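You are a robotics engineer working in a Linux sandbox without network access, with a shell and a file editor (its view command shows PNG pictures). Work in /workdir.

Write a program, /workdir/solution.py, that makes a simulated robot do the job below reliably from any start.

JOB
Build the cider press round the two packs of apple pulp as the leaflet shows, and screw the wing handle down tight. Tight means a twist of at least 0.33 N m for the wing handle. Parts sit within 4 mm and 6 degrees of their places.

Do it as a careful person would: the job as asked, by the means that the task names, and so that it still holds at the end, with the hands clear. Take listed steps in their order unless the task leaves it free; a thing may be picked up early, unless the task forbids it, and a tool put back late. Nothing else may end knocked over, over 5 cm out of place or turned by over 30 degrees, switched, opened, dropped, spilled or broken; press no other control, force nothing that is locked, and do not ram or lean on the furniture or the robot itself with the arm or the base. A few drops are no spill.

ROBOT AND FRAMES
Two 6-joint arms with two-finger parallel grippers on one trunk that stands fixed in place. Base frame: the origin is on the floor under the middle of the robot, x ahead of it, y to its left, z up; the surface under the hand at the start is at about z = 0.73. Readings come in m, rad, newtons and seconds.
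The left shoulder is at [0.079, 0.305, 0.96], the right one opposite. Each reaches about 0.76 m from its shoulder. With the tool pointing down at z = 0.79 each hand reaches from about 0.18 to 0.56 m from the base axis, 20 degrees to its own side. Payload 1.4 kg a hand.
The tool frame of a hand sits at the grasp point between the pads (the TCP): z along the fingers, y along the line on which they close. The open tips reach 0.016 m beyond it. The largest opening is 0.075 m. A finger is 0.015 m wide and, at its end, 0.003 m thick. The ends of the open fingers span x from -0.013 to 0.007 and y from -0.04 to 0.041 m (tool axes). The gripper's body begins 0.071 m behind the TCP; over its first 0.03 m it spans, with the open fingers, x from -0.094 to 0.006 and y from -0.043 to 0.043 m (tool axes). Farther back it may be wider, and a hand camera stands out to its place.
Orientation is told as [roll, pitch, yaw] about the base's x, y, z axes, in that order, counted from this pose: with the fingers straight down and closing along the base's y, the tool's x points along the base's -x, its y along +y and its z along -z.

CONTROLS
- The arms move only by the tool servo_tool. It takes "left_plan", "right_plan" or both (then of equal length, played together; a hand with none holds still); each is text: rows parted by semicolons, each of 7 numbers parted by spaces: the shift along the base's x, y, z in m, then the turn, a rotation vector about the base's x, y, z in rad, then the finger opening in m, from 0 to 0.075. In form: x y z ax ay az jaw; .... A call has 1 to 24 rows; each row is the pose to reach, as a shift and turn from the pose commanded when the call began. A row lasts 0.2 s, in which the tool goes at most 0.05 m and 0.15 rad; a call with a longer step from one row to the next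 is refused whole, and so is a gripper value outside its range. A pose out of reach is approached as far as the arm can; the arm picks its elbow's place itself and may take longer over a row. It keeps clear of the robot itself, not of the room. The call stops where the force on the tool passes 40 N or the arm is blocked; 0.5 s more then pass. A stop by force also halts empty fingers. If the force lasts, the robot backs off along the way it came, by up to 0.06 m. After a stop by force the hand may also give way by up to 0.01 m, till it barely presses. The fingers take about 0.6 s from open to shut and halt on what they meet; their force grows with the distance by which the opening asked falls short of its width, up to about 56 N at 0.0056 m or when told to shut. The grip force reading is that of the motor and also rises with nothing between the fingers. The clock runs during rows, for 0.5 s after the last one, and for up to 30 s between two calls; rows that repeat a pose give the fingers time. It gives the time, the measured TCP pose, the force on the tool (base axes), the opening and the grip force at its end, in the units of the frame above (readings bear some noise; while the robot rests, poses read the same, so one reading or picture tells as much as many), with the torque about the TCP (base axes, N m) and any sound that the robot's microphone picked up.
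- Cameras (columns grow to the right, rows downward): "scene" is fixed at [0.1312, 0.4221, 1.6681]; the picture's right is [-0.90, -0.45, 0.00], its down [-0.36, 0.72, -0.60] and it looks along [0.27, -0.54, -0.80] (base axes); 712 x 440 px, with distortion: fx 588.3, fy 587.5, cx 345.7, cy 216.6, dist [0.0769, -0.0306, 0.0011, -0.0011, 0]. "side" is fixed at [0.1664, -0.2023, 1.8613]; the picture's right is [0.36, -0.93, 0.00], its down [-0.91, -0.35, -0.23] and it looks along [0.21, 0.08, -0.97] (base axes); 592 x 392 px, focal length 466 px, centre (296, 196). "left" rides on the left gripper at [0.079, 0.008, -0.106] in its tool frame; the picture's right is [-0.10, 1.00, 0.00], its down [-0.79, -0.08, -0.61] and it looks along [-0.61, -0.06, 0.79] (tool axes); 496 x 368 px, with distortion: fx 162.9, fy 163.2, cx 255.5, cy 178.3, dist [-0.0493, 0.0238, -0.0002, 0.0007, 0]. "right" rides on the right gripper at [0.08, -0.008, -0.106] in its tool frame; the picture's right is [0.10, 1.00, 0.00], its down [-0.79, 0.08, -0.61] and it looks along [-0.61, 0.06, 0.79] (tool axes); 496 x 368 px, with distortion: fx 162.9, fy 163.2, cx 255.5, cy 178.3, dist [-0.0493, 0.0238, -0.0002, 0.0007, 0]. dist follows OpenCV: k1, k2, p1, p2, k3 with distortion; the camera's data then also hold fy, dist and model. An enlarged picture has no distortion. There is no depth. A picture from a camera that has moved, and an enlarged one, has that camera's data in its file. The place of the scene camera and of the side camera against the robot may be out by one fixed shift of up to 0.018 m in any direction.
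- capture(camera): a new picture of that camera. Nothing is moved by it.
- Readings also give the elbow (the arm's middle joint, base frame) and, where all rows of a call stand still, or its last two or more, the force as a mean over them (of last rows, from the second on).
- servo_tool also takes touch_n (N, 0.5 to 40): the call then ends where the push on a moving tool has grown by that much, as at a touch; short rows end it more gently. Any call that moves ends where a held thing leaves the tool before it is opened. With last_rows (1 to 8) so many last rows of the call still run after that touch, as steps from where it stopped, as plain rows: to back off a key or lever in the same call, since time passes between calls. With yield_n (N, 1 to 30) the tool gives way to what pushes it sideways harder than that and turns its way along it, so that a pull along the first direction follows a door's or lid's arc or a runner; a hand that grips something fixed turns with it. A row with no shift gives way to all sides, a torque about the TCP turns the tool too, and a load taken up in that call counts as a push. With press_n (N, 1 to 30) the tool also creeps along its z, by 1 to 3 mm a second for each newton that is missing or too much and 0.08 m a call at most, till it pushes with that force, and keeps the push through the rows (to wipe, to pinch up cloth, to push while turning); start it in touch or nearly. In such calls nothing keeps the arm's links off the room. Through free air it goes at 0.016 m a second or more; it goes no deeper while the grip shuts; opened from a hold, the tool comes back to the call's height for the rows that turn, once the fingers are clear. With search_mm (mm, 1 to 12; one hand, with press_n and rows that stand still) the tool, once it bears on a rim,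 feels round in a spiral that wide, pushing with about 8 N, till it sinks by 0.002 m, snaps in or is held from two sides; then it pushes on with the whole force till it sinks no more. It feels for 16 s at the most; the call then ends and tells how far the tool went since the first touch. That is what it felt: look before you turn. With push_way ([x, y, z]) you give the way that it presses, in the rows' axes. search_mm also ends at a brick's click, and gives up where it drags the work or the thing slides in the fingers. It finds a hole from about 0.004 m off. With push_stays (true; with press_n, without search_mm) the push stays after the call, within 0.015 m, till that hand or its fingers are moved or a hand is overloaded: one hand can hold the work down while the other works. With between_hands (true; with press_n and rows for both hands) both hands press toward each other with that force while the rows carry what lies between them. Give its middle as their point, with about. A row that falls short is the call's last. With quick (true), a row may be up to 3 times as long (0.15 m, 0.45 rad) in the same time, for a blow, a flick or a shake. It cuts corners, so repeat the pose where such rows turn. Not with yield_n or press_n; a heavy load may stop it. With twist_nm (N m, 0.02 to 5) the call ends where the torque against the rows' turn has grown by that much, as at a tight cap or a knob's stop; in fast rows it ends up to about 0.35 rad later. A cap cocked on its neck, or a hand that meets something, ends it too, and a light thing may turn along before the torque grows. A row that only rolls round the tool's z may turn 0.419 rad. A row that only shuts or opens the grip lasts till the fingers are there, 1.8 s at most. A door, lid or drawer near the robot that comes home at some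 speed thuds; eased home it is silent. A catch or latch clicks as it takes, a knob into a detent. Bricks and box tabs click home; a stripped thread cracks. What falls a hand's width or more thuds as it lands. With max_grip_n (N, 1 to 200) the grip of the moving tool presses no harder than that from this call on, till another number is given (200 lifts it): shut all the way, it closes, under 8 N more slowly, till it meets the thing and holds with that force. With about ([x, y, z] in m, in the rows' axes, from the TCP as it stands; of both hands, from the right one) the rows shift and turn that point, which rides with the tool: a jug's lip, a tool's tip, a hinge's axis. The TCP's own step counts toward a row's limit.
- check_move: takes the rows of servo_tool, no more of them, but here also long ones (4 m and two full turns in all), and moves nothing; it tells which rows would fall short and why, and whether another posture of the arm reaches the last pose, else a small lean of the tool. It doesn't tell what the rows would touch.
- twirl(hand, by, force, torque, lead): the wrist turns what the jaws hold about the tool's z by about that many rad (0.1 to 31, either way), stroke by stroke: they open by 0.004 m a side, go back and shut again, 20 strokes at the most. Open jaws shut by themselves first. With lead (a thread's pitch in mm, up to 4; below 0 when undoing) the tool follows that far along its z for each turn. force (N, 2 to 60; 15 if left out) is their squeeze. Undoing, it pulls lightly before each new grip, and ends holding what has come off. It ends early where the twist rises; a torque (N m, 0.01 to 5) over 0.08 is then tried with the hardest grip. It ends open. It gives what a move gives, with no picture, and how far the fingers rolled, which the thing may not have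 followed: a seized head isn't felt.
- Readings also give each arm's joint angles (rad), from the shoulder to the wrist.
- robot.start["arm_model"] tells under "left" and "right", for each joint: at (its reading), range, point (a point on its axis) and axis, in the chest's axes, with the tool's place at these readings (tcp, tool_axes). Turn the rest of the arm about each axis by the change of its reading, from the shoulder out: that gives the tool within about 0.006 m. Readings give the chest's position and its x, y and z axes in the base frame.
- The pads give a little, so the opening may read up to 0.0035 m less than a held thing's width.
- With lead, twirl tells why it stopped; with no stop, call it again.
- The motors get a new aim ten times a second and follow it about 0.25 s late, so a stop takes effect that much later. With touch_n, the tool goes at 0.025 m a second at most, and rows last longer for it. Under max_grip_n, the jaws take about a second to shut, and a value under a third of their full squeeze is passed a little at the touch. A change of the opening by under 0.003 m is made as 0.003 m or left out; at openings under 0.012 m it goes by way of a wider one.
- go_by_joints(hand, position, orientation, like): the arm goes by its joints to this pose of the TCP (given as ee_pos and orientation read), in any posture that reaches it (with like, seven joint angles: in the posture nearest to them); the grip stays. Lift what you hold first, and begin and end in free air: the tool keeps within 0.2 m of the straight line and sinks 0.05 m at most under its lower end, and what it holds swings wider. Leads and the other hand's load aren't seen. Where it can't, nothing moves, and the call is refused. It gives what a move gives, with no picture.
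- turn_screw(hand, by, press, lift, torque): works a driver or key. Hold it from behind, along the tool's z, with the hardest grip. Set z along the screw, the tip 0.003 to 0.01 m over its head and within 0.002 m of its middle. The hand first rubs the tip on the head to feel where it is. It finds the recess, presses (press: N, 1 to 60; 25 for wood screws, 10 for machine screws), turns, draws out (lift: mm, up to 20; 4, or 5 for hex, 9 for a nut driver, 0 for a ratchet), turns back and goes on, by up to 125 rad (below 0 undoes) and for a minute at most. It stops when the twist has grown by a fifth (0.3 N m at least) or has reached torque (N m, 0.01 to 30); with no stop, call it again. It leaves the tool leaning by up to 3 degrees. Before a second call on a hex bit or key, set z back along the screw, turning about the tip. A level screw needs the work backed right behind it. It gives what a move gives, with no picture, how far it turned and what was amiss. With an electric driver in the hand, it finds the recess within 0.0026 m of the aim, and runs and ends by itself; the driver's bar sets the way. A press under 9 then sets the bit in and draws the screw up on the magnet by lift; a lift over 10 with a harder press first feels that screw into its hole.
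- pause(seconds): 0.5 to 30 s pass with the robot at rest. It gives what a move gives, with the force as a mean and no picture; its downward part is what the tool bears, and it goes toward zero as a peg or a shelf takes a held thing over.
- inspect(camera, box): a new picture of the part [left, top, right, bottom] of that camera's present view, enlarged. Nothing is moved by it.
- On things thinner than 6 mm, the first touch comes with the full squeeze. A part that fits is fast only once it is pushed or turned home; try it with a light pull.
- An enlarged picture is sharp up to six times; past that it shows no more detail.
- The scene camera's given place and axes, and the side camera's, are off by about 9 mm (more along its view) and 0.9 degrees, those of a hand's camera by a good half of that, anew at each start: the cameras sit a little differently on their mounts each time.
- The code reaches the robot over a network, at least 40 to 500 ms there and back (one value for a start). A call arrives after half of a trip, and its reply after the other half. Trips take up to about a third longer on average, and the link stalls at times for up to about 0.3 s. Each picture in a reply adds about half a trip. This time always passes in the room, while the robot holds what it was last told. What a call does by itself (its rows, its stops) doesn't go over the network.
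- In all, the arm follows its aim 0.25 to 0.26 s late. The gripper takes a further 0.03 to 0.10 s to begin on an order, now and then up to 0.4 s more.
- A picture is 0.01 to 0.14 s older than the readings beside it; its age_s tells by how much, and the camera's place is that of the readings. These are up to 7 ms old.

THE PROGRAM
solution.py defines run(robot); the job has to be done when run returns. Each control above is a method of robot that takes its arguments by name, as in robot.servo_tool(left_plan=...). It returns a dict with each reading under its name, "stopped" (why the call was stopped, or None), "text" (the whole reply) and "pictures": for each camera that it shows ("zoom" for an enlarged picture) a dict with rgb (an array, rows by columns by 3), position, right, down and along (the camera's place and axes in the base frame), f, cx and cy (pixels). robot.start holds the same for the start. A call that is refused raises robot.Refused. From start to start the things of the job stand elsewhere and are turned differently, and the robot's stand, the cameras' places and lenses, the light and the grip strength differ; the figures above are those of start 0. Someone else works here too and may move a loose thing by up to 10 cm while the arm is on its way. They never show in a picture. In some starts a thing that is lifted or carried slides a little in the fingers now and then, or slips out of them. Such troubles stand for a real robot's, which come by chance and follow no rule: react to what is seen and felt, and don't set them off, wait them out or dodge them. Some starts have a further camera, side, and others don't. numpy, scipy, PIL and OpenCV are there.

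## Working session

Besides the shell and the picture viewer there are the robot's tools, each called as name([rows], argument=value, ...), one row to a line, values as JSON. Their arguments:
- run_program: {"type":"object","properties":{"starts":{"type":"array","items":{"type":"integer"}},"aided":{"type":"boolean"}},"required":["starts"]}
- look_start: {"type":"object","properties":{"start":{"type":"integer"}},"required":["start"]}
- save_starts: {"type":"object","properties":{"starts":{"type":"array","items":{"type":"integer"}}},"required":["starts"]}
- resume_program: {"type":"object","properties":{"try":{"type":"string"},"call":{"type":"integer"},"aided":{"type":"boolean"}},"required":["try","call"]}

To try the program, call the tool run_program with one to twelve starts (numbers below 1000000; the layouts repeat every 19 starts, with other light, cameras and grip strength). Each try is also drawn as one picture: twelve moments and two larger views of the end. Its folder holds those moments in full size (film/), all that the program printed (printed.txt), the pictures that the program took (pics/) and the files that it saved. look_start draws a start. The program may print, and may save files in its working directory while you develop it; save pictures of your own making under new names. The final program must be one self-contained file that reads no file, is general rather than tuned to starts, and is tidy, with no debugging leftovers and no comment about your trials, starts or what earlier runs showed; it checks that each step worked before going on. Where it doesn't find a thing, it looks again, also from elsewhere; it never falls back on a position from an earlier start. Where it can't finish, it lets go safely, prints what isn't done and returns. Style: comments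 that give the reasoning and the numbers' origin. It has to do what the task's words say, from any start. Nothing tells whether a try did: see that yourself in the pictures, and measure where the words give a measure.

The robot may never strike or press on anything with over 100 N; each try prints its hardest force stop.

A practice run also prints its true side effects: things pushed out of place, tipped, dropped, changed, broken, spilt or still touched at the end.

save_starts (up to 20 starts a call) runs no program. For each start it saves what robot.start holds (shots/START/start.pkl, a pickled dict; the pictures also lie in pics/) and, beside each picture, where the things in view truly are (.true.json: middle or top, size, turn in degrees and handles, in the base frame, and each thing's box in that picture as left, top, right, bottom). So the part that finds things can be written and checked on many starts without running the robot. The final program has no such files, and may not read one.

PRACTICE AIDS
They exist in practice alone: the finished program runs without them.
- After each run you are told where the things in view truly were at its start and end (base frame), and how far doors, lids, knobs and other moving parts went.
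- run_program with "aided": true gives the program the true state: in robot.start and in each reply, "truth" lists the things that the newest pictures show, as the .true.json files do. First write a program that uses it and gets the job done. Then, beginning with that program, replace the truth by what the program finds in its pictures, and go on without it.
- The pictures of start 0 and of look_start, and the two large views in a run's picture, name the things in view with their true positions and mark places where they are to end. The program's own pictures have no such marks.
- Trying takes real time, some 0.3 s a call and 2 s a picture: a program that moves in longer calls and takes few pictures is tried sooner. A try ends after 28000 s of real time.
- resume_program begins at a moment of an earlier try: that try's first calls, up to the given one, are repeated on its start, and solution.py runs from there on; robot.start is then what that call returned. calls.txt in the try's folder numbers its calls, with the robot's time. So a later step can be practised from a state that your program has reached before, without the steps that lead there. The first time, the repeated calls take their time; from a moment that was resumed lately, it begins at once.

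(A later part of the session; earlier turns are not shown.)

```bash
cd /workdir && cat src/g_arm.py src/h_sight.py src/i_cell.py
```

```text
# ---------------------------------------------------------------------- arms
class Trouble(Exception):
    """A step did not go as planned."""


class Arm:
    """One arm: where its tool truly is, and moves to true poses.

    The true joint angles are the read ones plus fixed offsets (the task gives 2
    to 6 degrees at the tool) plus a sag in proportion to the weight's lever about
    each joint. What is left is play, a twist of the tool that fades as it moves.
    The read angles in turn trail the aim as springs do, and by their friction.
    """

    PLAY = spread6(0.8, 0.15)
    GIVE = 1 / np.array([80, 80, 80, 11, 10, 10])    # rad per N m, from how far the joints trail under a known weight
    HAND_WEIGHT, HAND_CENTRE = 9.0, np.array([-0.04, 0, -0.1])

    def __init__(self, robot, belief, hand):
        self.robot, self.belief, self.hand = robot, belief, hand
        self.errors, self.trim = np.zeros(18), np.zeros(6)
        offsets, sags = [0.02, 0.02, 0.025, 0.05, 0.05, 0.04], [0, 0.03, 0.03, 0.1, 0.1, 0.1]
        self.slot = belief.enrol(self, np.r_[offsets, sags, self.PLAY])
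        self.reading = self.held = None
        self.load = 0.0, np.zeros(3)    # the weight that the tool bears, and its centre
        self.read(robot.start)
        self.aim, self.jaw = self.reading, self.opening

    def read(self, reply):
        self.angles = joints_of(self.hand, reply[self.hand + "_joint angles"])
        turn = Rotation.from_euler("xyz", reply[self.hand + "_orientation"]).as_matrix()
        # The pose and the joint angles are read with separate noise, so their mean is better than either.
        reading = blend(pose(turn @ TOOL_DOWN, reply[self.hand + "_ee_pos"]), fk(self.hand, self.angles), 0.4)
        self.opening = reply[self.hand + "_finger_gap"]
        self.force, self.torque = (np.array(reply[self.hand + key]) for key in ("_wrist_force", "_wrist_torque"))
        if self.reading is not None:
            shift, turn = gap(self.reading, reading)
            keep = math.exp(-norm(shift) / 0.08 - norm(turn) / 0.4 - 0.06 * (norm(shift) > 0.00025))
            play, cov = slice(self.slot.start + 12, self.slot.stop), self.belief.cov
            self.errors[12:] *= keep
            cov[play] *= keep
            cov[:, play] *= keep
            cov[play, play] += np.diag(self.PLAY ** 2) * (1 - keep ** 2)
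        self.reading = reading
        self.levers = self.levers_at(self.angles)
        self.residue = inv(fk(self.hand, self.angles)) @ reading
        self.correct(0)

    def torques(self, q, force, point, twist=np.zeros(3)):
        """The joint torques with which `point` (tool frame) exerts a force and a twist (base axes)."""
        return joint_twists(self.hand, q).T @ np.r_[force, np.cross(apply(fk(self.hand, q), point), force) + twist]

    def levers_at(self, q):
        weight, centre = self.load
        return self.torques(q, -UP, self.HAND_CENTRE) + self.torques(q, -UP * weight / self.HAND_WEIGHT, centre)

    def correct(self, errors):
        self.errors = self.errors + errors
        self.q = self.angles + self.errors[:6] + self.errors[6:12] * self.levers
        self.T = nudged(fk(self.hand, self.q) @ self.residue, self.errors[12:])

    def jacobian(self):
        J, twists = np.zeros((6, len(self.belief.cov))), joint_twists(self.hand, self.q)
        J[:, self.slot] = np.c_[twists, twists * self.levers, adjoint(self.T)]
        return J

    def solve(self, T):
        return ik(self.hand, T, self.q - self.angles)

    def bodies(self, q=None, opening=None, tool=None):
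        """Shapes and poses of the fingers, palm, camera and limbs, now or at other joint angles."""
        frames = links(self.hand, self.q if q is None else q)
        if tool is None:
            tool = self.T if q is None else frames[..., 6, :, :]
        return (hand_bodies(tool, self.opening if opening is None else opening)
                + [(shape, frames[..., joint, :, :]) for joint, shape in LIMBS])

    def command(self, q):
        """The joint aims that, but for friction, hold the load at the true angles q."""
        read = q - self.errors[:6] - self.errors[6:12] * self.levers_at(q - (self.q - self.angles))
        return read + self.GIVE * self.torques(q, UP * self.load[0], self.load[1])

    def aim_for(self, T, force=np.zeros(3), point=np.zeros(3), twist=np.zeros(3)):
        """The aim that has the tool at the true pose T, pushing with `force` at `point` and twisting."""
        q = self.solve(T)[0]
        return fk(self.hand, self.command(q) + self.trim + self.GIVE * self.torques(q, force, point, twist))

    def retrim(self):
        """In free air, put down to friction whatever the tool now trails its aim."""
        self.trim = np.clip(ik(self.hand, self.aim)[0] - self.command(self.solve(self.T)[0]), -0.04, 0.04)

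    def run(self, aims, **options):
        """Command a row for each of `aims`; returns why it stopped, or None."""
        for k in range(0, len(aims), 24):
            rows = [np.r_[np.concatenate(gap(self.aim, T)), self.jaw] for T in aims[k:k + 24]]
            plan = "; ".join(" ".join(f"{value:.5f}" for value in row) for row in rows)
            reply = self.robot.servo_tool(**{self.hand + "_plan": plan}, **options)
            self.read(reply)
            self.aim = self.reading if reply["stopped"] else aims[k:k + 24][-1]
            if reply["stopped"]:
                return reply["stopped"]
        return None

    def paced(self, aims, pace):
        """Rows from the present aim through `aims`, of at most `pace` m and 4 rad a metre of it, easing in and out."""
        aims = [self.aim, *aims]
        steps = [max(norm(d) / pace, norm(w) / min(0.14, 4 * pace + 0.02), 1e-6)
                 for d, w in map(gap, aims, aims[1:])]
        marks = np.r_[0, np.cumsum(steps)]
        n = math.ceil(marks[-1] + (1.0 if marks[-1] > 1 else 0))
        speed = np.ones(n)
        speed[[0, -1]] = 0.5 if n > 2 else 1
        rows = []
        for mark in np.cumsum(speed) / speed.sum() * marks[-1]:
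            k = min(np.searchsorted(marks, mark) - 1, len(steps) - 1)
            rows.append(blend(aims[k], aims[k + 1], (mark - marks[k]) / steps[k]))
        return rows

    def move(self, aims, pace):
        stopped = self.run(self.paced(aims, pace))
        if stopped:
            raise Trouble(f"the {self.hand} arm was stopped: {stopped}")

    def follow(self, path):
        """Go through true joint angles in free air."""
        self.trim = np.zeros(6)
        self.move([fk(self.hand, self.command(q)) for q in path], 0.03 if self.held else 0.042)

    def line(self, T, pace=0.015, **push):
        """Go straight to the true pose T."""
        shift, turn = gap(self.T, T)
        n = 1 + int(norm(shift) / 0.03 + norm(turn) / 0.2)
        self.move([self.aim_for(blend(self.T, T, (k + 1) / n), **push) for k in range(n)], pace)

    def settle(self, T, within=0.0012, point=np.zeros(3), tries=4):
        """Go straight to T in free air, and on till `point` (tool frame) is `within` of its place."""
        for _ in range(tries):
            self.retrim()
            if norm(apply(self.T, point) - apply(T, point)) < within and norm(gap(self.T, T)[1]) < 8 * within:
                break
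            self.line(T)

    def fingers(self, opening, **options):
        self.jaw = min(0.075, max(0.0, opening))
        self.run([self.aim] * 2, **options)


# --------------------------------------------------------------------- sight
class Camera(Frame):
    """A camera, fixed or on an arm. The task gives 9 mm and 0.9 degrees for the former, half for the latter."""

    def __init__(self, belief, name, picture, arm=None):
        self.name, self.lens = name, View(picture)
        if arm:
            super().__init__(belief, arm, inv(arm.reading) @ self.lens.given, spread6(4, 0.6))
        else:
            super().__init__(belief, None, self.lens.given, spread6([10, 10, 14], 0.9))

    def box_round(self, pts):
        """The part of the picture that holds the points, enlarged six times at the most; None if out of view."""
        pts = apply(inv(self.T), pts)
        px = self.lens.project(pts[pts[:, 2] > 0.02])
        size = np.array([self.lens.width, self.lens.height], float)
        if not self.lens.inside(px).any():
            return None
        low, high = np.clip(px.min(0), 0, size), np.clip(px.max(0), 0, size)
        half = size / 2 * min(1, max(1 / 6, 1.12 * ((high - low) / size).max()))
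        middle = np.clip((low + high) / 2, half, size - half)
        return [int(round(v)) for v in np.r_[middle - half, middle + half]]


class Shot(Frame):
    """A picture with the place that its camera had, which later findings still refine."""

    def __init__(self, camera, picture, robot_then):
        super().__init__(camera.belief, camera, np.eye(4), np.zeros(6))
        self.attach(None)
        self.name, self.view, self.robot_then = camera.name, View(picture), robot_then


class Outline:
    """The edge samples of a shape at pose X (camera frame) that neither it nor `screens` hide."""

    def __init__(self, lens, shape, X, screens=(), most=500):
        self.lens = lens
        points, tangents, stretch, sharp = shape.outline(inv(X)[:3, 3])
        pick = np.linspace(0, len(points) - 1, min(len(points), 2 * most)).astype(int)
        self.points, self.tangents = points[pick], tangents[pick]
        ends = apply(X, sharp[pick])
        ranges = np.linalg.norm(ends, axis=1)
        px, _, length = self.place(X)
        keep = lens.inside(px) & (ends[:, 2] > 0.02) & (length * ranges > 0.25 * lens.focal[0])
        for k, (screen, T) in enumerate([(shape, X), *screens]):
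            if keep.any():
                rays = (ends[keep] / ranges[keep, None]) @ T[:3, :3]
                keep[keep] = screen.depth(inv(T)[:3, 3], rays, 0.0006) > ranges[keep] - (0.003 if k else 0.0012)
        self.points, self.tangents = self.points[keep], self.tangents[keep]
        self.count = int(keep.sum())
        self.scale = lens.focal[0] / np.maximum(ends[keep, 2], 0.02)
        _, index, members = np.unique(stretch[pick][keep], return_inverse=True, return_counts=True)
        # A stretch of edge counts as one measurement, and a short one as less.
        self.share = 1 / np.maximum(members[index], 4)

    def place(self, X):
        """Pixels and normals of the samples at pose X, and how many pixels a metre along the edge makes."""
        px = self.lens.project(apply(X, self.points))
        along = (self.lens.project(apply(X, self.points + 1e-4 * self.tangents)) - px) / 1e-4
        length = np.linalg.norm(along, axis=1) + 1e-9
        return px, along[:, ::-1] * [-1, 1] / length[:, None], length

    def motion(self, X):
        """How the pixels move with a twist of the shape: [sample, 2, 6]."""
        px = self.lens.project(apply(X, self.points))
        moved = np.array([nudged(X, 1e-6 * twist) for twist in np.eye(6)])
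        return np.moveaxis(self.lens.project(apply(moved, self.points)) - px, 0, 2) / 1e-6

    def error(self, rough):
        """Spread (px) of a stretch about the model, for a shape that is true to `rough` m."""
        return np.hypot(0.45, rough * self.scale)

    def promise(self, X, rough):
        """The information on the pose that a picture is likely to give, if half of the edges show."""
        J = np.einsum("nij,ni->nj", self.motion(X), self.place(X)[1])
        return J.T @ (J * (0.5 * self.share / self.error(rough) ** 2)[:, None])


class Fit:
    """The pose of an outline that suits a picture best, from a start and held by a prior at X0."""

    def __init__(self, view, outline, X0, prior, rough, start, gates):
        firmness, error = np.linalg.inv(prior), outline.error(rough)
        X = nudged(X0, start)
        for gate in (*gates, 0, 0):
            gate = np.hypot(gate, np.hypot(0.9, error))
            px, normals, _ = outline.place(X)
            offsets, strengths = view.edges_near(px, normals, int(2.5 * gate.max() + 1))
            strengths = strengths * np.exp(-0.5 * (offsets / gate[:, None]) ** 2)
            best = np.arange(outline.count), strengths.argmax(1)
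            miss, match = offsets[best], strengths[best]
            J = np.einsum("nij,ni->nj", outline.motion(X), normals)
            weights = match * outline.share / (gate ** 2 - 0.9 ** 2)
            self.pose, self.info, self.pull = X, J.T @ (J * weights[:, None]), J.T @ (weights * miss)
            away = twist_of(inv(X0) @ X)
            X = nudged(X, np.linalg.solve(self.info + firmness, self.pull - firmness @ away))
        self.stretches = outline.share.sum()
        self.quality = float(match @ outline.share / self.stretches)
        self.surprise = float(away @ firmness @ away)
        self.merit = 3 * self.quality * min(self.stretches, 40) - self.surprise / 2


def match(view, outline, X0, prior, rough):
    """Fit an outline to a picture; where the prior leaves it more than a few pixels, try many starts."""
    px, normals, _ = outline.place(X0)
    motion = outline.motion(X0)
    across = np.einsum("nij,ni->nj", motion, normals)
    reach = math.sqrt(np.einsum("ni,ij,nj->n", across, prior, across).mean())
    fits = [Fit(view, outline, X0, prior, rough, np.zeros(6), [min(reach, 5), min(reach / 2, 2)])]
    if reach > 2:
        rng = np.random.default_rng(1)
        root = np.linalg.cholesky(prior)
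        few = rng.permutation(outline.count)[:160]
        draws = 1.3 * rng.normal(size=(int(min(4000, 300 * reach)), 6))
        blur = min(8, 2 + int(reach / 4))
        while True:
            moved = px[few] + np.einsum("nij,hj->hni", motion[few] @ root, draws)
            scores = view.edge_score(moved, normals[few], blur).mean(1) - 0.002 * (draws ** 2).sum(1)
            draws = draws[np.argsort(-scores)[:25]]
            if blur <= 1:
                break
            draws = np.vstack([draws, np.repeat(draws, 30, 0) + rng.normal(size=(750, 6)) * min(0.5, blur / reach)])
            blur = int(blur / 1.5)
        tried = [np.zeros(6)]
        for twist in draws @ root.T:
            if len(tried) < 5 and all(np.abs(across @ (twist - other)).mean() > 1.5 for other in tried):
                tried.append(twist)
                fits.append(Fit(view, outline, X0, prior, rough, twist, [3, 2, 1]))
    return max(fits, key=lambda fit: fit.merit)


# ------------------------------------------------------------- the workplace
class Thing(Frame):
    def __init__(self, belief, kind, parent, local, spread):
        super().__init__(belief, parent, local, spread)
        self.kind, self.shape, self.name = kind, kind.shape, kind.name
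        self.fitted = False


class Cell:
    """The robot, its cameras and the things before it, as far as they are known."""

    def __init__(self, robot):
        self.robot, self.belief, self.kinds = robot, Belief(), part_kinds()
        self.arms = {hand: Arm(robot, self.belief, hand) for hand in SIDE}
        self.cameras = {name: Camera(self.belief, name, picture, self.arms.get(name))
                        for name, picture in robot.start["pictures"].items()}
        self.things, self.pan = [], None
        # The table, and the plate and post of the robot's own stand.
        self.fixtures = [(box_shape(0.2, 1.2, -1.2, 1.2, 0.6, TABLE_Z, step=0.5), np.eye(4)),
                         (box_shape(-0.2, 0.16, -0.42, 0.42, 0.8, 0.875, step=0.02), np.eye(4)),
                         (box_shape(-0.17, -0.07, -0.05, 0.05, 0.875, 1.7, step=0.03), np.eye(4))]

    def add(self, kind, parent, local, spread):
        self.things.append(Thing(self.belief, self.kinds[kind], parent, local, spread))
        return self.things[-1]

    def forget(self, thing):
        self.things.remove(thing)
        self.belief.retire(thing)

    def other(self, arm):
        return next(a for a in self.arms.values() if a is not arm)

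    def screens(self, camera, but=None):
        """All that may hide something from a camera or in a shot, in its frame."""
        bodies = [(t.shape, t.T) for t in self.things if t is not but and not isinstance(t.parent, Arm)]
        bodies += camera.robot_then if isinstance(camera, Shot) else self.robot_before(camera)
        to_camera = inv(camera.T)
        return [(shape, to_camera @ T) for shape, T, *owner in bodies + self.fixtures[1:3] if owner != [but]]

    def robot_before(self, camera):
        """The arms and what they hold, but for the camera's own housing."""
        bodies = [(arm.held.shape, arm.held.T, arm.held) for arm in self.arms.values() if arm.held]
        for arm in self.arms.values():
            bodies += [body for body in arm.bodies() if not (arm is camera.parent and body[0] is STALK)]
        return bodies

    def shoot(self, camera, pts=None):
        """Take a picture, enlarged round the points if there are any; None if they are out of view."""
        if pts is None:
            reply = self.robot.capture(camera=camera.name)
        elif box := camera.box_round(pts):
            reply = self.robot.inspect(camera=camera.name, box=box)
        else:
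            return None
        return Shot(camera, next(iter(reply["pictures"].values())), self.robot_before(camera))

    def try_fit(self, shot, thing):
        """Fit a thing to a shot; None if too little of it would be in view."""
        X = inv(shot.T) @ thing.T
        outline = Outline(shot.view, thing.shape, X, self.screens(shot, thing))
        if outline.share.sum() < 3:
            return None
        prior = self.belief.spread(thing, shot) + np.diag(spread6(0.3, 0.1) ** 2)
        fit = match(shot.view, outline, X, prior, thing.kind.rough)
        fit.good = fit.quality > 0.4 and fit.surprise < 40
        return fit

    def track(self, shot, thing):
        """Fit a thing to a shot, and take the result in if it is good."""
        fit = self.try_fit(shot, thing)
        if fit and fit.good:
            self.take_in(fit, thing, shot)
        return fit

    def take_in(self, fit, frame, camera):
        # However many edges agree, lens and model leave about 0.1 mm and 0.05 degrees.
        soften = np.linalg.inv(np.eye(6) + fit.info @ np.diag(spread6(0.1, 0.05) ** 2))
        self.belief.fuse(frame, camera, fit.pose, soften @ fit.info, soften @ fit.pull)

    def look(self, camera, things, pts=None):
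        """Take a picture round `pts` (or round the things) and track the things in turn."""
        shot = self.shoot(camera, np.vstack([apply(t.T, t.shape.points) for t in things]) if pts is None else pts)
        if shot is None:
            return {}
        fits = {thing: self.track(shot, thing) for thing in things}
        self.belief.retire(shot)
        return {thing: fit for thing, fit in fits.items() if fit}

    def measure(self, thing, base, point, enough, most=3, also=()):
        """Look from the cameras that tell most, till `point` of a thing is known against `base` to `enough` (m).

        Returns the fits of the thing.
        """
        near = apply(base.T, base.shape.points) if isinstance(base, Thing) else np.zeros((0, 3))
        near = near[np.linalg.norm(near - apply(thing.T, point), axis=1) < 0.07]
        pts = np.vstack([apply(thing.T, thing.shape.points), near])
        things = [t for t in (base, *also, thing) if isinstance(t, Thing)]
        cameras, fits = list(self.cameras.values()), []

        def doubt(cov):
            H = adjoint(pose(None, -point)) @ self.belief.relation(thing, base)
            spread = H @ cov @ H.T
            return math.sqrt(np.trace(spread[:3, :3]) + 0.025 ** 2 * np.trace(spread[3:, 3:]))

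        def promise(camera):
            box, cov = camera.box_round(pts), self.belief.cov
            for t in things if box else ():
                X = inv(camera.T) @ t.T
                outline = Outline(camera.lens.enlarged(box), t.shape, X, self.screens(camera, t), 150)
                if outline.share.sum() >= 3:
                    H, info = self.belief.relation(t, camera), outline.promise(X, t.kind.rough)
                    PH = cov @ H.T
                    cov = cov - PH @ np.linalg.solve(np.eye(6) + info @ H @ PH, info) @ PH.T
            return doubt(cov)

        while cameras and len(fits) < most:
            now, outlook = doubt(self.belief.cov), [promise(camera) for camera in cameras]
            if any(fit.good for fit in fits) and (now < enough or min(outlook) > 0.88 * now):
                break
            fit = self.look(cameras.pop(int(np.argmin(outlook))), things, pts).get(thing)
            fits += [fit] if fit else []
        return fits

    def find_fingers(self, arm):
        """A hand's camera sits some millimetres off its given place: measure that on the fingers."""
        camera, jaws = self.cameras[arm.hand], finger_shape([1, -1], arm.opening)
        shot = self.shoot(camera, apply(arm.T, jaws.edges[jaws.edges[:, 14] < 2, :3]))
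        self.belief.retire(shot)
        X = inv(camera.T) @ arm.T
        prior = self.belief.spread(arm, camera) + np.diag(spread6(0.3, 0.1) ** 2)
        fit = match(shot.view, Outline(shot.view, jaws, X), X, prior, 0.0004)
        if fit.quality > 0.45:
            self.take_in(fit, arm, camera)
        return fit.quality > 0.45

    def obstacles(self, arm=None, skip=()):
        """What `arm` must keep clear of; with no arm, all that stays where it is."""
        bodies = [(t.shape, t.T) for t in self.things if t not in skip and not isinstance(t.parent, Arm)]
        if arm:
            other = self.other(arm)
            bodies += other.bodies() + ([(other.held.shape, other.held.T)] if other.held else [])
        return bodies + self.fixtures


def room(bodies, obstacles, cap=0.012):
    """For each pose of the moving bodies, the least gap to the obstacles, up to `cap`.

    The palm, the camera and the limbs are known less well than the fingers, and count as that much larger.
    """
    boxes = np.array([apply(T, shape.corners) for shape, T in obstacles])
    lows, highs = boxes.min(1), boxes.max(1)
    gaps = np.full(len(bodies[0][1]), cap)
    for shape, poses in bodies:
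        extra = MARGINS.get(shape, 0.0)
        box = apply(poses, shape.corners)
        near = ((box.min(1)[:, None] < highs + cap + extra) & (box.max(1)[:, None] > lows - cap - extra)).all(2)
        for k in np.nonzero(near.any(0))[0]:
            rows = np.nonzero(near[:, k] & (gaps > 0))[0]
            if len(rows):
                gaps[rows] = np.minimum(gaps[rows], clearance(shape, poses[rows], *obstacles[k], cap + extra) - extra)
    return gaps


MARGINS = {PALM: 0.002, STALK: 0.003, **{shape: 0.006 for _, shape in LIMBS}}
```

```bash
cd /workdir && cat src/j_plan.py src/k_find.py exp/dev.py exp/e6.py fake.py mk.sh
```

```text
# ------------------------------------------------------------------ planning
class Seat:
    """Where a part belongs, as a pose in the pan's frame.

    `entry` is the height over that pose at which the part meets what guides it,
    and `drops` are the heights from which it may be let go.
    """

    def __init__(self, kind, local, entry, drops):
        self.kind, self.local, self.entry, self.drops = kind, local, entry, drops


def seats():
    """The leaflet's steps 2 to 8. Heights follow from stacking the parts on the pan's floor."""
    def at(z, yaw=0.0, out=0.0):
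        return pose(rz(yaw), rz(yaw) @ [out, 0, z])
    walls, plates = SLOT_TOP - PAN_FLOOR, PAN_FLOOR + PACK_H
    block = plates + PLATE_H
    collar = block + BLOCK_H
    wing = collar + COLLAR_H
    hoop = PAN_FLOOR + STAVE[2] - 0.0157
    return ([Seat("pack", at(PAN_FLOOR, a), walls, [0.001, 0.005]) for a in (0, math.pi)]
            + [Seat("stave", at(PAN_FLOOR, a * DEG, SLOT_R), walls, [0.001, 0.005, 0.009])
               for a in (22.5, -22.5, -67.5, 67.5, -112.5, 112.5, -157.5, 157.5)]
            + [Seat("hoop", at(hoop), 0.0157, [0.001, 0.005])]
            + [Seat("plate", at(plates, a), hoop + 0.0187 - plates, [0.001, 0.006, 0.012]) for a in (0, math.pi)]
            + [Seat("block", at(block), SPINDLE_TOP - block, [0.001, 0.008, 0.016]),
               Seat("collar", at(collar), SPINDLE_TOP - collar, [0.001, 0.008, 0.016]),
               Seat("wing", at(SPINDLE_TOP - 0.003), 0.003, [0.0])])


def shortfall(arm, stages, obstacles):
    """The cost, for each candidate, of passing through `stages`; infinite where it can't.

    A stage is the tool's poses, the fingers' openings and the shape and poses of
    a load, or None. Poses near a joint's limit or near an obstacle cost more.
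    """
    solved = [arm.solve(tools) for tools, _, _ in stages]
    reserve = np.min([r for _, r in solved], 0)
    gaps = np.where(reserve > 0.04, 0.008, 0.0)
    for (tools, openings, load), (q, _) in zip(stages, solved):
        rows = np.nonzero(gaps > 0.0008)[0]
        if len(rows):
            bodies = arm.bodies(q[rows], openings[rows], tools[rows]) + ([(load[0], load[1][rows])] if load else [])
            gaps[rows] = np.minimum(gaps[rows], room(bodies, obstacles, 0.008))
    cost = 1.5 * np.maximum(1 - reserve / 0.35, 0) ** 2 + 1.5 * (1 - gaps / 0.008) ** 2
    return np.where(gaps > 0.0008, cost, np.inf)


def ways_off(tools):
    """The shifts by which open fingers may come and go: along themselves, or from above."""
    return [-0.05 * tools[..., :3, 2], np.broadcast_to(0.045 * UP, tools[..., :3, 2].shape)]


class Choice:
    """For each grip, the cheapest of the ways that were offered."""

    def __init__(self, n):
        self.cost, self.ways = np.full(n, np.inf), [None] * n

    def offer(self, rows, costs, way):
        for k in np.nonzero(costs < self.cost[rows])[0]:
            self.cost[rows[k]], self.ways[rows[k]] = costs[k], way(k)


def pickups(cell, arm, thing, rows):
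    """How the grips `rows` of a thing could be taken where it is: (grip in its frame, opening, way off)."""
    kind, choice = thing.kind, Choice(len(thing.kind.tools))
    obstacles = cell.obstacles(skip=[thing])
    for turn in kind.turns:
        for spare, extra in ((0.024, 0), (0.012, 0.3), (0.007, 0.8)):
            for way in (0, 1):
                todo = rows[choice.cost[rows] > extra + 0.2 * way]
                grips = turn @ kind.tools[todo]
                tools, openings = thing.T @ grips, np.minimum(kind.widths[todo] + spare, 0.075)
                off = ways_off(tools)[way]
                stages = [(shifted(tools, s * off), openings, None) for s in (0, 0.3, 0.6, 1)]
                stages.append((shifted(tools, 0.04 * UP), kind.widths[todo], None))
                costs = shortfall(arm, stages, obstacles) + extra + 0.2 * way
                for stage in stages[1:4]:
                    good = np.nonzero(np.isfinite(costs))[0]
                    if len(good):
                        gaps = room(hand_bodies(stage[0][good], openings[good]), [(thing.shape, thing.T)], 0.002)
                        costs[good[gaps < 0.001]] = np.inf
                choice.offer(todo, costs, lambda k: (grips[k], openings[k], off[k]))
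    return choice


def placings(cell, arm, thing, seat, grips, widths):
    """How a thing held by each of `grips` could be seated: (its pose in the pan, drop, opening, way off)."""
    choice, obstacles = Choice(len(grips)), cell.obstacles(skip=[thing])
    for turn in thing.kind.turns:
        goal = cell.pan.T @ seat.local @ turn
        above = shifted(goal @ grips, (seat.entry + 0.008) * UP)
        rows = np.nonzero(np.isfinite(shortfall(arm, [(above, widths, None)], obstacles)))[0]
        for drop in seat.drops:
            for spare, extra in ((0.016, 0), (0.009, 0.2), (0.005, 0.6)):
                for way in (0, 1):
                    extras = extra + 0.2 * way + 60 * drop
                    todo = rows[choice.cost[rows] > extras]
                    tools, openings = shifted(goal @ grips[todo], drop * UP), np.minimum(widths[todo] + spare, 0.075)
                    off = ways_off(tools)[way]
                    stages = [(shifted(tools, s * off), openings, None) for s in (0, 0.3, 0.6, 1)]
                    stages += [(shifted(tools, seat.entry / 2 * UP), widths[todo], None), (above[todo], widths[todo], None)]
                    costs = shortfall(arm, stages, obstacles) + extras
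                    for stage in stages[1:4]:
                        good = np.nonzero(np.isfinite(costs))[0]
                        if len(good):
                            gaps = room(hand_bodies(stage[0][good], openings[good]), [(thing.shape, goal)], 0.002)
                            costs[good[gaps < 0.0005]] = np.inf
                    choice.offer(todo, costs, lambda k: (seat.local @ turn, drop, openings[k], off[k]))
    return choice


LEVERS = np.array([0.5, 0.5, 0.4, 0.28, 0.22, 0.14])    # how far the hand moves, at most, for a rad of each joint


def route(cell, arm, goal):
    """A path of joint angles to `goal` that keeps 14 mm from everything, or what its ends allow; None if none is found.

    It is the shortest way over a roadmap whose legs are only checked when they are wanted.
    """
    obstacles, rng = cell.obstacles(arm), np.random.default_rng(2)

    def gaps(q):
        bodies = arm.bodies(q, np.full(len(q), arm.opening))
        return room(bodies + ([(arm.held.shape, bodies[2][1] @ arm.held.local)] if arm.held else []), obstacles, 0.015)

    def length(i, j):
        return norm((nodes[i] - nodes[j]) * LEVERS)

    def clear(i, j):
        s = np.linspace(0, 1, 2 + int(length(i, j) / 0.008))
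        need = np.full(len(s), 0.014)
        for end, k, away in ((0, i, s), (1, j, 1 - s)):
            if k == end:
                need = np.minimum(need, end_gaps[end] - 0.0015 + 0.06 * away * length(i, j))
        q = nodes[i] + np.outer(s, nodes[j] - nodes[i])
        return all((gaps(q[k::3]) >= need[k::3]).all() for k in range(min(3, len(s))))

    nodes = [arm.q, goal]
    end_gaps, checked = gaps(np.array(nodes)), {}
    lifted = np.array([shifted(fk(arm.hand, q), shift) for q in nodes for shift in
                       [(-back, 0, up) for up in (0.02, 0.05, 0.085, 0.125) for back in (0, 0.04)]])
    q, reserve = arm.solve(lifted)
    nodes += list(q[reserve > 0.02])
    for scatter in (0.0, 0.15, 0.3, 0.5, 0.5):
        if scatter:
            pairs = np.array(nodes)[rng.integers(len(nodes), size=(2, 60))]
            q = pairs[0] + rng.random((60, 1)) * (pairs[1] - pairs[0]) + scatter * rng.normal(size=(60, 6))
            q = q[arm.solve(fk(arm.hand, q))[1] > 0.1]
            q = q[np.abs(arm.solve(fk(arm.hand, q))[0] - q).max(1) < 1e-6]
            nodes += list(q[gaps(q) >= 0.014][:20]) if len(q) else []
        for _ in range(80):
            queue, reached, path = [(0.0, [0])], set(), None
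            while queue and path is None:
                cost, way = heapq.heappop(queue)
                if way[-1] == 1:
                    path = way
                elif way[-1] not in reached:
                    reached.add(way[-1])
                    for k in set(range(len(nodes))) - reached:
                        if checked.get((way[-1], k), True):
                            heapq.heappush(queue, (cost + length(way[-1], k) + 0.01, way + [k]))
            if path is None:
                break
            for leg in zip(path, path[1:]):
                if leg not in checked:
                    checked[leg] = clear(*leg)
                if not checked[leg]:
                    break
            else:
                return [nodes[i] + s * (nodes[j] - nodes[i]) for i, j in zip(path, path[1:])
                        for s in np.linspace(0, 1, 2 + int(length(i, j) / 0.02))[1:]]
    return None


def travel(cell, arm, T):
    """Take the tool to the pose T, round whatever is in the way."""
    q, reserve = arm.solve(T)
    path = route(cell, arm, q) if reserve > 0 else None
    if path is None:
        raise Trouble(f"no free way for the {arm.hand} arm")
    arm.follow(path)


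def vantage(cell, arm, target, eye, roll=0.0):
    """Take a hand's camera as near to `eye` as it gets, with `target` in view. Says whether that could be done."""
    heading = unit((target - [SWIVEL_X, SIDE[arm.hand] * SWIVEL_Y, 0]) * [1, 1, 0])
    tools, costs = [], []
    for back, down, turn, aim in itertools.product((0, 0.04, -0.04, 0.08, 0.13, 0.19), (0, 0.04, 0.08),
                                                   (0, 0.35, -0.35, 0.7, -0.7), (12, 4)):
        place = eye - back * heading - down * UP
        sight = unit(target - place)
        y = rot((roll + turn) * sight) @ unit(np.cross(heading + 0.5 * UP, sight))
        # As the camera sees them, the fingers begin 30 degrees off the tool's z; `aim` keeps the target short of that.
        R = np.c_[np.cross(y, sight), y, sight] @ ry(aim * DEG)
        tools.append(pose(R, place - R @ cell.cameras[arm.hand].local[:3, 3]))
        costs.append(abs(back) + down + 0.1 * abs(turn) + 0.004 * (12 - aim))
    q, reserve = arm.solve(np.array(tools))
    for k in [k for k in np.argsort(costs) if reserve[k] > 0.15][:30]:
        if room(arm.bodies(q[k:k + 1], np.array([0.075])), cell.obstacles(arm), 0.03) >= 0.03:
            travel(cell, arm, tools[k])
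            return True
    return False


# ------------------------------------------------------------ finding things
def level_grid(low, high, step):
    """Points [row, column, 2] of a level plane; rows run along x and columns along y."""
    return np.stack(np.meshgrid(*(np.arange(a, b, step) for a, b in zip(low, high)), indexing="ij"), -1)


def laid_flat(shot, image, grid, z):
    """What `image` (of the shot's size) shows at each point of a level plane, and where that is in view."""
    pts = apply(inv(shot.T), np.dstack([grid, np.full(grid.shape[:2], z)]))
    px = shot.view.project(pts)
    seen = shot.view.inside(px) & (pts[..., 2] > 0.05)
    return cv2.remap(image, px.astype(np.float32), None, cv2.INTER_LINEAR, borderMode=cv2.BORDER_REPLICATE), seen


def redness(rgb):
    """1 for the red paint, 0 for oak and all else."""
    c = rgb.astype(np.float32)
    return np.clip(((c[..., 0] - c[..., 1:].max(-1)) / (c[..., 0] + 20) - 0.42) / 0.12, 0, 1)


class Scout:
    """Finds the pan and the parts, and finds them again when they have been moved."""

    def __init__(self, cell):
        self.cell = cell

    def park(self, arm):
        """High and well to the side of the pan, with the camera on it."""
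        target, side = self.cell.pan.T[:3, 3] + 0.08 * UP if self.cell.pan else np.array([0.5, 0, 0.8]), SIDE[arm.hand]
        vantage(self.cell, arm, target, np.array([0.23, side * max(0.36, side * target[1] + 0.32), 1.1]))

    def find_pan(self):
        """The pan is the red disc on which the cameras agree; its spout and rib tell its turn."""
        cell, step, height = self.cell, 0.005, 0.04
        grid = level_grid((0.15, -0.7), (0.95, 0.7), step)
        r = np.linalg.norm(level_grid((-0.17, -0.17), (0.171, 0.171), step), axis=2)
        disc, ring = r < 0.095, (r > 0.135) & (r < 0.17)
        kernel = (disc / disc.sum() - ring / ring.sum()).astype(np.float32)
        shots, maps = [cell.shoot(camera) for camera in cell.cameras.values()], []
        for shot in shots:
            red, seen = laid_flat(shot, redness(shot.view.rgb), grid, TABLE_Z + height)
            maps.append(cv2.filter2D(red * seen, -1, kernel))
        spot = grid.reshape(-1, 2)[cv2.GaussianBlur(sum(maps), (0, 0), 4).argmax()]
        pan = cell.add("pan", None, pose(None, [*spot, TABLE_Z]), spread6([40, 40, 0.5], [0.05, 0.05, 6]))
        near, cameras = np.linalg.norm(grid - spot, axis=2) < 0.07, []
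        for shot, score in zip(shots, maps):
            if (score * near).max() > 0.55:
                # Each camera's own peak tells in which direction it sees the pan, to about 8 mm.
                peak = np.r_[grid.reshape(-1, 2)[(score * near).argmax()], TABLE_Z]
                ray = unit(peak - shot.T[:3, 3])
                info = block_diag(np.eye(3) - np.outer(ray, ray), np.zeros((3, 3))) / 0.008 ** 2
                cell.belief.fuse(pan, shot, inv(shot.T) @ pose(None, peak), info)
                cameras.append(cell.cameras[shot.name])
            cell.belief.retire(shot)
        shots = [cell.shoot(camera, 1.15 * pan.shape.points + pan.T[:3, 3]) for camera in cameras]

        def merit(T):
            pan.local = T
            return sum(fit.merit for shot in shots if (fit := cell.try_fit(shot, pan)))

        # The slots repeat every 45 degrees.
        for turns in ((-15, 0, 15), range(0, 360, 45)):
            pan.local = max([pan.local @ pose(rz(a * DEG)) for a in turns], key=merit)
        fits = [cell.track(shot, pan) for shot in shots]
        for shot in shots:
            cell.belief.retire(shot)
        if any(fit and fit.quality > 0.5 for fit in fits):
            cell.pan = pan
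        else:
            cell.forget(pan)
        return cell.pan is not None

    def look_from(self, arm, target, back, inward, up, roll=0.0):
        """Bring the camera to a place counted from `target` as the arm faces it."""
        side = SIDE[arm.hand]
        ahead = unit((target - [SWIVEL_X, side * SWIVEL_Y, 0]) * [1, 1, 0])
        eye = target - back * ahead - side * inward * np.cross(UP, ahead) + up * UP
        return vantage(self.cell, arm, target, eye, side * roll)

    def survey(self):
        """Shots of the table on both sides of the pan, each with the pan as a mark for where its camera was."""
        cell, shots = self.cell, []
        middle = cell.pan.T[:3, 3]
        patch = np.array([[x, y, z] for x in (-0.25, 0.17) for y in (-0.2, 0.2) for z in (0, 0.06)])
        sides = {hand: middle + [0, 0.31 * side, 0] for hand, side in SIDE.items()}
        for camera in cell.cameras.values():
            if camera.parent is None:
                shots += [cell.shoot(camera, side + patch) for side in sides.values()]
        for hand, arm in cell.arms.items():
            camera = cell.cameras[hand]
            for place in ((0.14, -0.16, 0.34, 0.3), (0.24, 0, 0.33, 0), (0.14, 0.16, 0.34, -0.3)):
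                if self.look_from(arm, (3 * sides[hand] + middle) / 4, *place):
                    cell.look(camera, [cell.pan])
                    shots.append(cell.shoot(camera, sides[hand] + patch))
            # Two postures like those of the work at the pan complete the arm's calibration.
            for place in ((0.2, 0.05, 0.28, 0.7), (0.28, 0, 0.2, -0.5)):
                if self.look_from(arm, middle + 0.06 * UP, *place):
                    cell.look(camera, [cell.pan])
            self.park(arm)
        return [shot for shot in shots if shot]


import pickle, os, time, sys, traceback, io
np.set_printoptions(precision=4,suppress=True,linewidth=200)
_LOG=open('log.txt','w')
def log(*a):
    print('%3d'%REC.n,*a,file=_LOG,flush=True)
def mm(v): return np.round(np.asarray(v)*1000,1)
def dg(v): return np.round(np.asarray(v)/DEG,2)
class Rec:
    def __init__(s,robot):
        s.r=robot; s.start=robot.start; s.Refused=robot.Refused; s.n=0; s.f=open('rec.pkl','wb'); s.dump('start',{},robot.start); s.last=robot.start; s.truth=robot.start.get('truth')
    def dump(s,name,k,r):
        r=dict(r); r['pictures']={c:{**p,'rgb':cv2.imencode('.png',p['rgb'])[1]} for c,p in r.get('pictures',{}).items()}
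        pickle.dump((name,k,r),s.f); s.f.flush()
    def __getattr__(s,name):
        def f(**k):
            r=getattr(s.r,name)(**k); s.n+=1; s.dump(name,k,r); s.truth=r.get('truth',s.truth)
            extra=[l for l in r['text'].split('\n') if l and not l.startswith(('left','right','time_s','chest','picture'))]
            if name not in('capture','inspect'):
                s.last=r
                if r['stopped'] or extra: log('   >>',name,r['stopped'],extra)
            return r
        return f
# ---- checkpoints: the whole object graph, with code objects and shapes by name
def _named(cell_kinds):
    d={'cls:'+k:v for k,v in globals().items() if isinstance(v,type) and v.__module__==Rec.__module__}
    d.update({'PALM':PALM,'STALK':STALK,'F1':FINGERS[1],'F-1':FINGERS[-1],**{'L%d'%j:s for j,s in LIMBS}})
    for k,v in cell_kinds.items(): d['kind:'+k]=v; d['shape:'+k]=v.shape
    d['kinds']=cell_kinds; d['robot']=globals().get('REC'); return d
def _new(name): return object.__new__(globals()[name])
def save(name,obj,cell):
    ids={id(v):k for k,v in _named(cell.kinds).items() if v is not None}
    class P(pickle.Pickler):
        def persistent_id(s,o): return ids.get(id(o))
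        def reducer_override(s,o):
            if isinstance(o,View): return object.__new__,(View,),{**o.__dict__,'fields':{},'colour':None}
            if type(o).__module__==Rec.__module__ and not isinstance(o,type): return object.__new__,(type(o),),o.__dict__
            return NotImplemented
    with open(name,'wb') as f: P(f).dump(obj)
_KINDS=[]
def load(name):
    if not _KINDS: _KINDS.append(part_kinds())
    d=_named(_KINDS[0])
    class U(pickle.Unpickler):
        def persistent_load(s,k): return d[k]
    return U(open(name,'rb')).load()
View.__setstate__=lambda s,st: (s.__dict__.update(st), s.colour is None and s.__dict__.update(colour=colour_of(s.rgb)))[0]
# ---- overlays
_OV={}
def _flush():
    os.makedirs('ov',exist_ok=True)
    for n,im in list(_OV.items()):
        cv2.imwrite('ov/%04d.jpg'%n,im,[1,85])
    _OV.clear()
_shoot=Cell.shoot
def shoot(self,camera,pts=None):
    _flush(); s=_shoot(self,camera,pts)
    if s: s.n=REC.n; _canvas(s)
    return s
def _canvas(s):
    if s.n not in _OV:
        im=cv2.imread('ov/%04d.jpg'%s.n) if os.path.exists('ov/%04d.jpg'%s.n) else None
        if im is None:
            im=cv2.resize(s.view.rgb[:,:,::-1],None,fx=744/s.view.width,fy=744/s.view.width,interpolation=cv2.INTER_CUBIC); cv2.putText(im,'%d %s'%(s.n,s.name),(3,18),0,0.6,(0,255,255),2)
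        _OV[s.n]=im
    return _OV[s.n]
Cell.shoot=shoot
_match=match
def match(view,outline,X0,prior,rough):
    fit=_match(view,outline,X0,prior,rough); fit.X0=X0; fit.px=outline.place(fit.pose)[0]; return fit
_track=Cell.track
def track(self,shot,thing,*a,**k):
    fit=_track(self,shot,thing,*a,**k)
    if fit:
        t=twist_of(inv(fit.X0)@fit.pose); log('  see',shot.n,shot.name,thing.name,'q%.2f n%.0f s%.0f'%(fit.quality,fit.stretches,fit.surprise),mm(t[:3]),dg(t[3:]),'' if fit.good else 'BAD')
        im=_canvas(shot)
        for p in (fit.px+.5)*744/shot.view.width-.5: cv2.circle(im,(int(p[0]*16),int(p[1]*16)),10,(0,255,0) if fit.good else (255,0,255),-1,cv2.LINE_AA,4)
    return fit
Cell.track=track
NAMES={'oak stave':'stave','pack of apple pulp':'pack','half round plate':'plate','basket hoop':'hoop','bridge block':'block','thrust collar':'collar'}
def true_things(s):
    import json,glob
    d={}
    for f in glob.glob(f'/workdir/shots/{s%19}/pics/*.true.json'):
        for t in json.load(open(f))['things']: d[(t['name'],tuple(t['centre']))]=t
    return list(d.values())
def run(robot):
    global REC
    REC=Rec(robot); s=int(os.getcwd().split('start')[-1].split('_')[0])
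    try: main(REC,s)
    except Exception:
        log(traceback.format_exc()); print(traceback.format_exc()[-600:])
    _flush()
def main(robot,s):
    c=Cell(robot); sc=Scout(c)
    for arm in c.arms.values():
        arm.jaw=0.075; sc.park(arm); log('fingers',c.find_fingers(arm))
    ok=sc.find_pan(); log('pan',ok)
    if not ok:
        if 'fake' not in os.getcwd(): print('NO PAN'); return
        c.pan=c.add('pan',None,pose(None,[0.5,0.1,0.73]),spread6(1,1))
    shots=sc.survey(); t=[t for t in true_things(s) if 'pan' in t['name']][0]
    d=gap(pose(rz((t['yaw']+90)*DEG),[*t['centre'][:2],0.73])@pose(None,[0.0125,0,0]),c.pan.T); print('pan off',mm(d[0]),dg(d[1][2]),len(shots))
    save('survey.pkl',(c,shots),c)
# kinematic stand-in for the robot: smoke tests without the simulator
import sys,os,pickle,numpy as np,time
src=open('/workdir/solution.py').read(); s=int(sys.argv[1])
os.makedirs(f'/tmp/fake_start{s}',exist_ok=True); os.chdir(f'/tmp/fake_start{s}'); G={}; exec(compile(src,'solution.py','exec'),G); globals().update({k:v for k,v in G.items() if not k.startswith('__')})
class Fake:
    Refused=ValueError
    def __init__(f):
        f.start=pickle.load(open(f'/workdir/shots/{s}/start.pkl','rb')); f.st=dict(f.start)
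        f.T={h:pose(Rotation.from_euler('xyz',f.st[h+'_orientation']).as_matrix()@TOOL_DOWN,f.st[h+'_ee_pos']) for h in SIDE}
    def servo_tool(f,**k):
        for h in SIDE:
            if h+'_plan' not in k: continue
            rows=np.array([r.split() for r in k[h+'_plan'].split(';')],float); prev=np.zeros(7); assert len(rows)<=24
            for r in rows:
                assert norm(r[:3]-prev[:3])<=0.05 and norm(rotvec(rot(r[3:6])@rot(prev[3:6]).T))<=0.15,(r,prev); prev=r
            T=f.T[h]=pose(rot(r[3:6])@f.T[h][:3,:3],f.T[h][:3,3]+r[:3]); q,res=ik(h,T); S=SIDE[h]; p=np.pi/2
            assert res>-0.2,res
            f.st[h+'_joint angles']=[-S*q[0],q[1],0,q[2]+p,q[3]+p,S*q[4]+p,S*q[5]]; f.st[h+'_ee_pos']=T[:3,3]; f.st[h+'_orientation']=Rotation.from_matrix(T[:3,:3]@TOOL_DOWN).as_euler('xyz')
            f.st[h+'_finger_gap']=r[6] if r[6]>0 else sys._getframe(4).f_locals.get('width',0.01)
        return {**f.st,'pictures':{},'stopped':None,'text':''}
    def inspect(f,camera,box=None):
        p=dict(f.start['pictures'][camera]); p['rgb']=p['rgb']*0
        if box: z=p['rgb'].shape[1]/(box[2]-box[0]); p.update(f=p['f']*z,fy=p['f']*z,cx=(p['cx']-box[0])*z,cy=(p['cy']-box[1])*z,dist=[0]*5)
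        return {'pictures':{'zoom':p},'stopped':None,'text':''}
    capture=inspect
t=time.time(); run(Fake()); print('%.0f s'%(time.time()-t))
#!/bin/bash
# mk.sh exp/eX.py : development build ; mk.sh final : the real thing
cd /workdir
if [ "$1" = final ]; then cat src/*.py > solution.py; else cat src/*.py exp/dev.py "$@" > solution.py; fi
python3 -m py_compile solution.py
```

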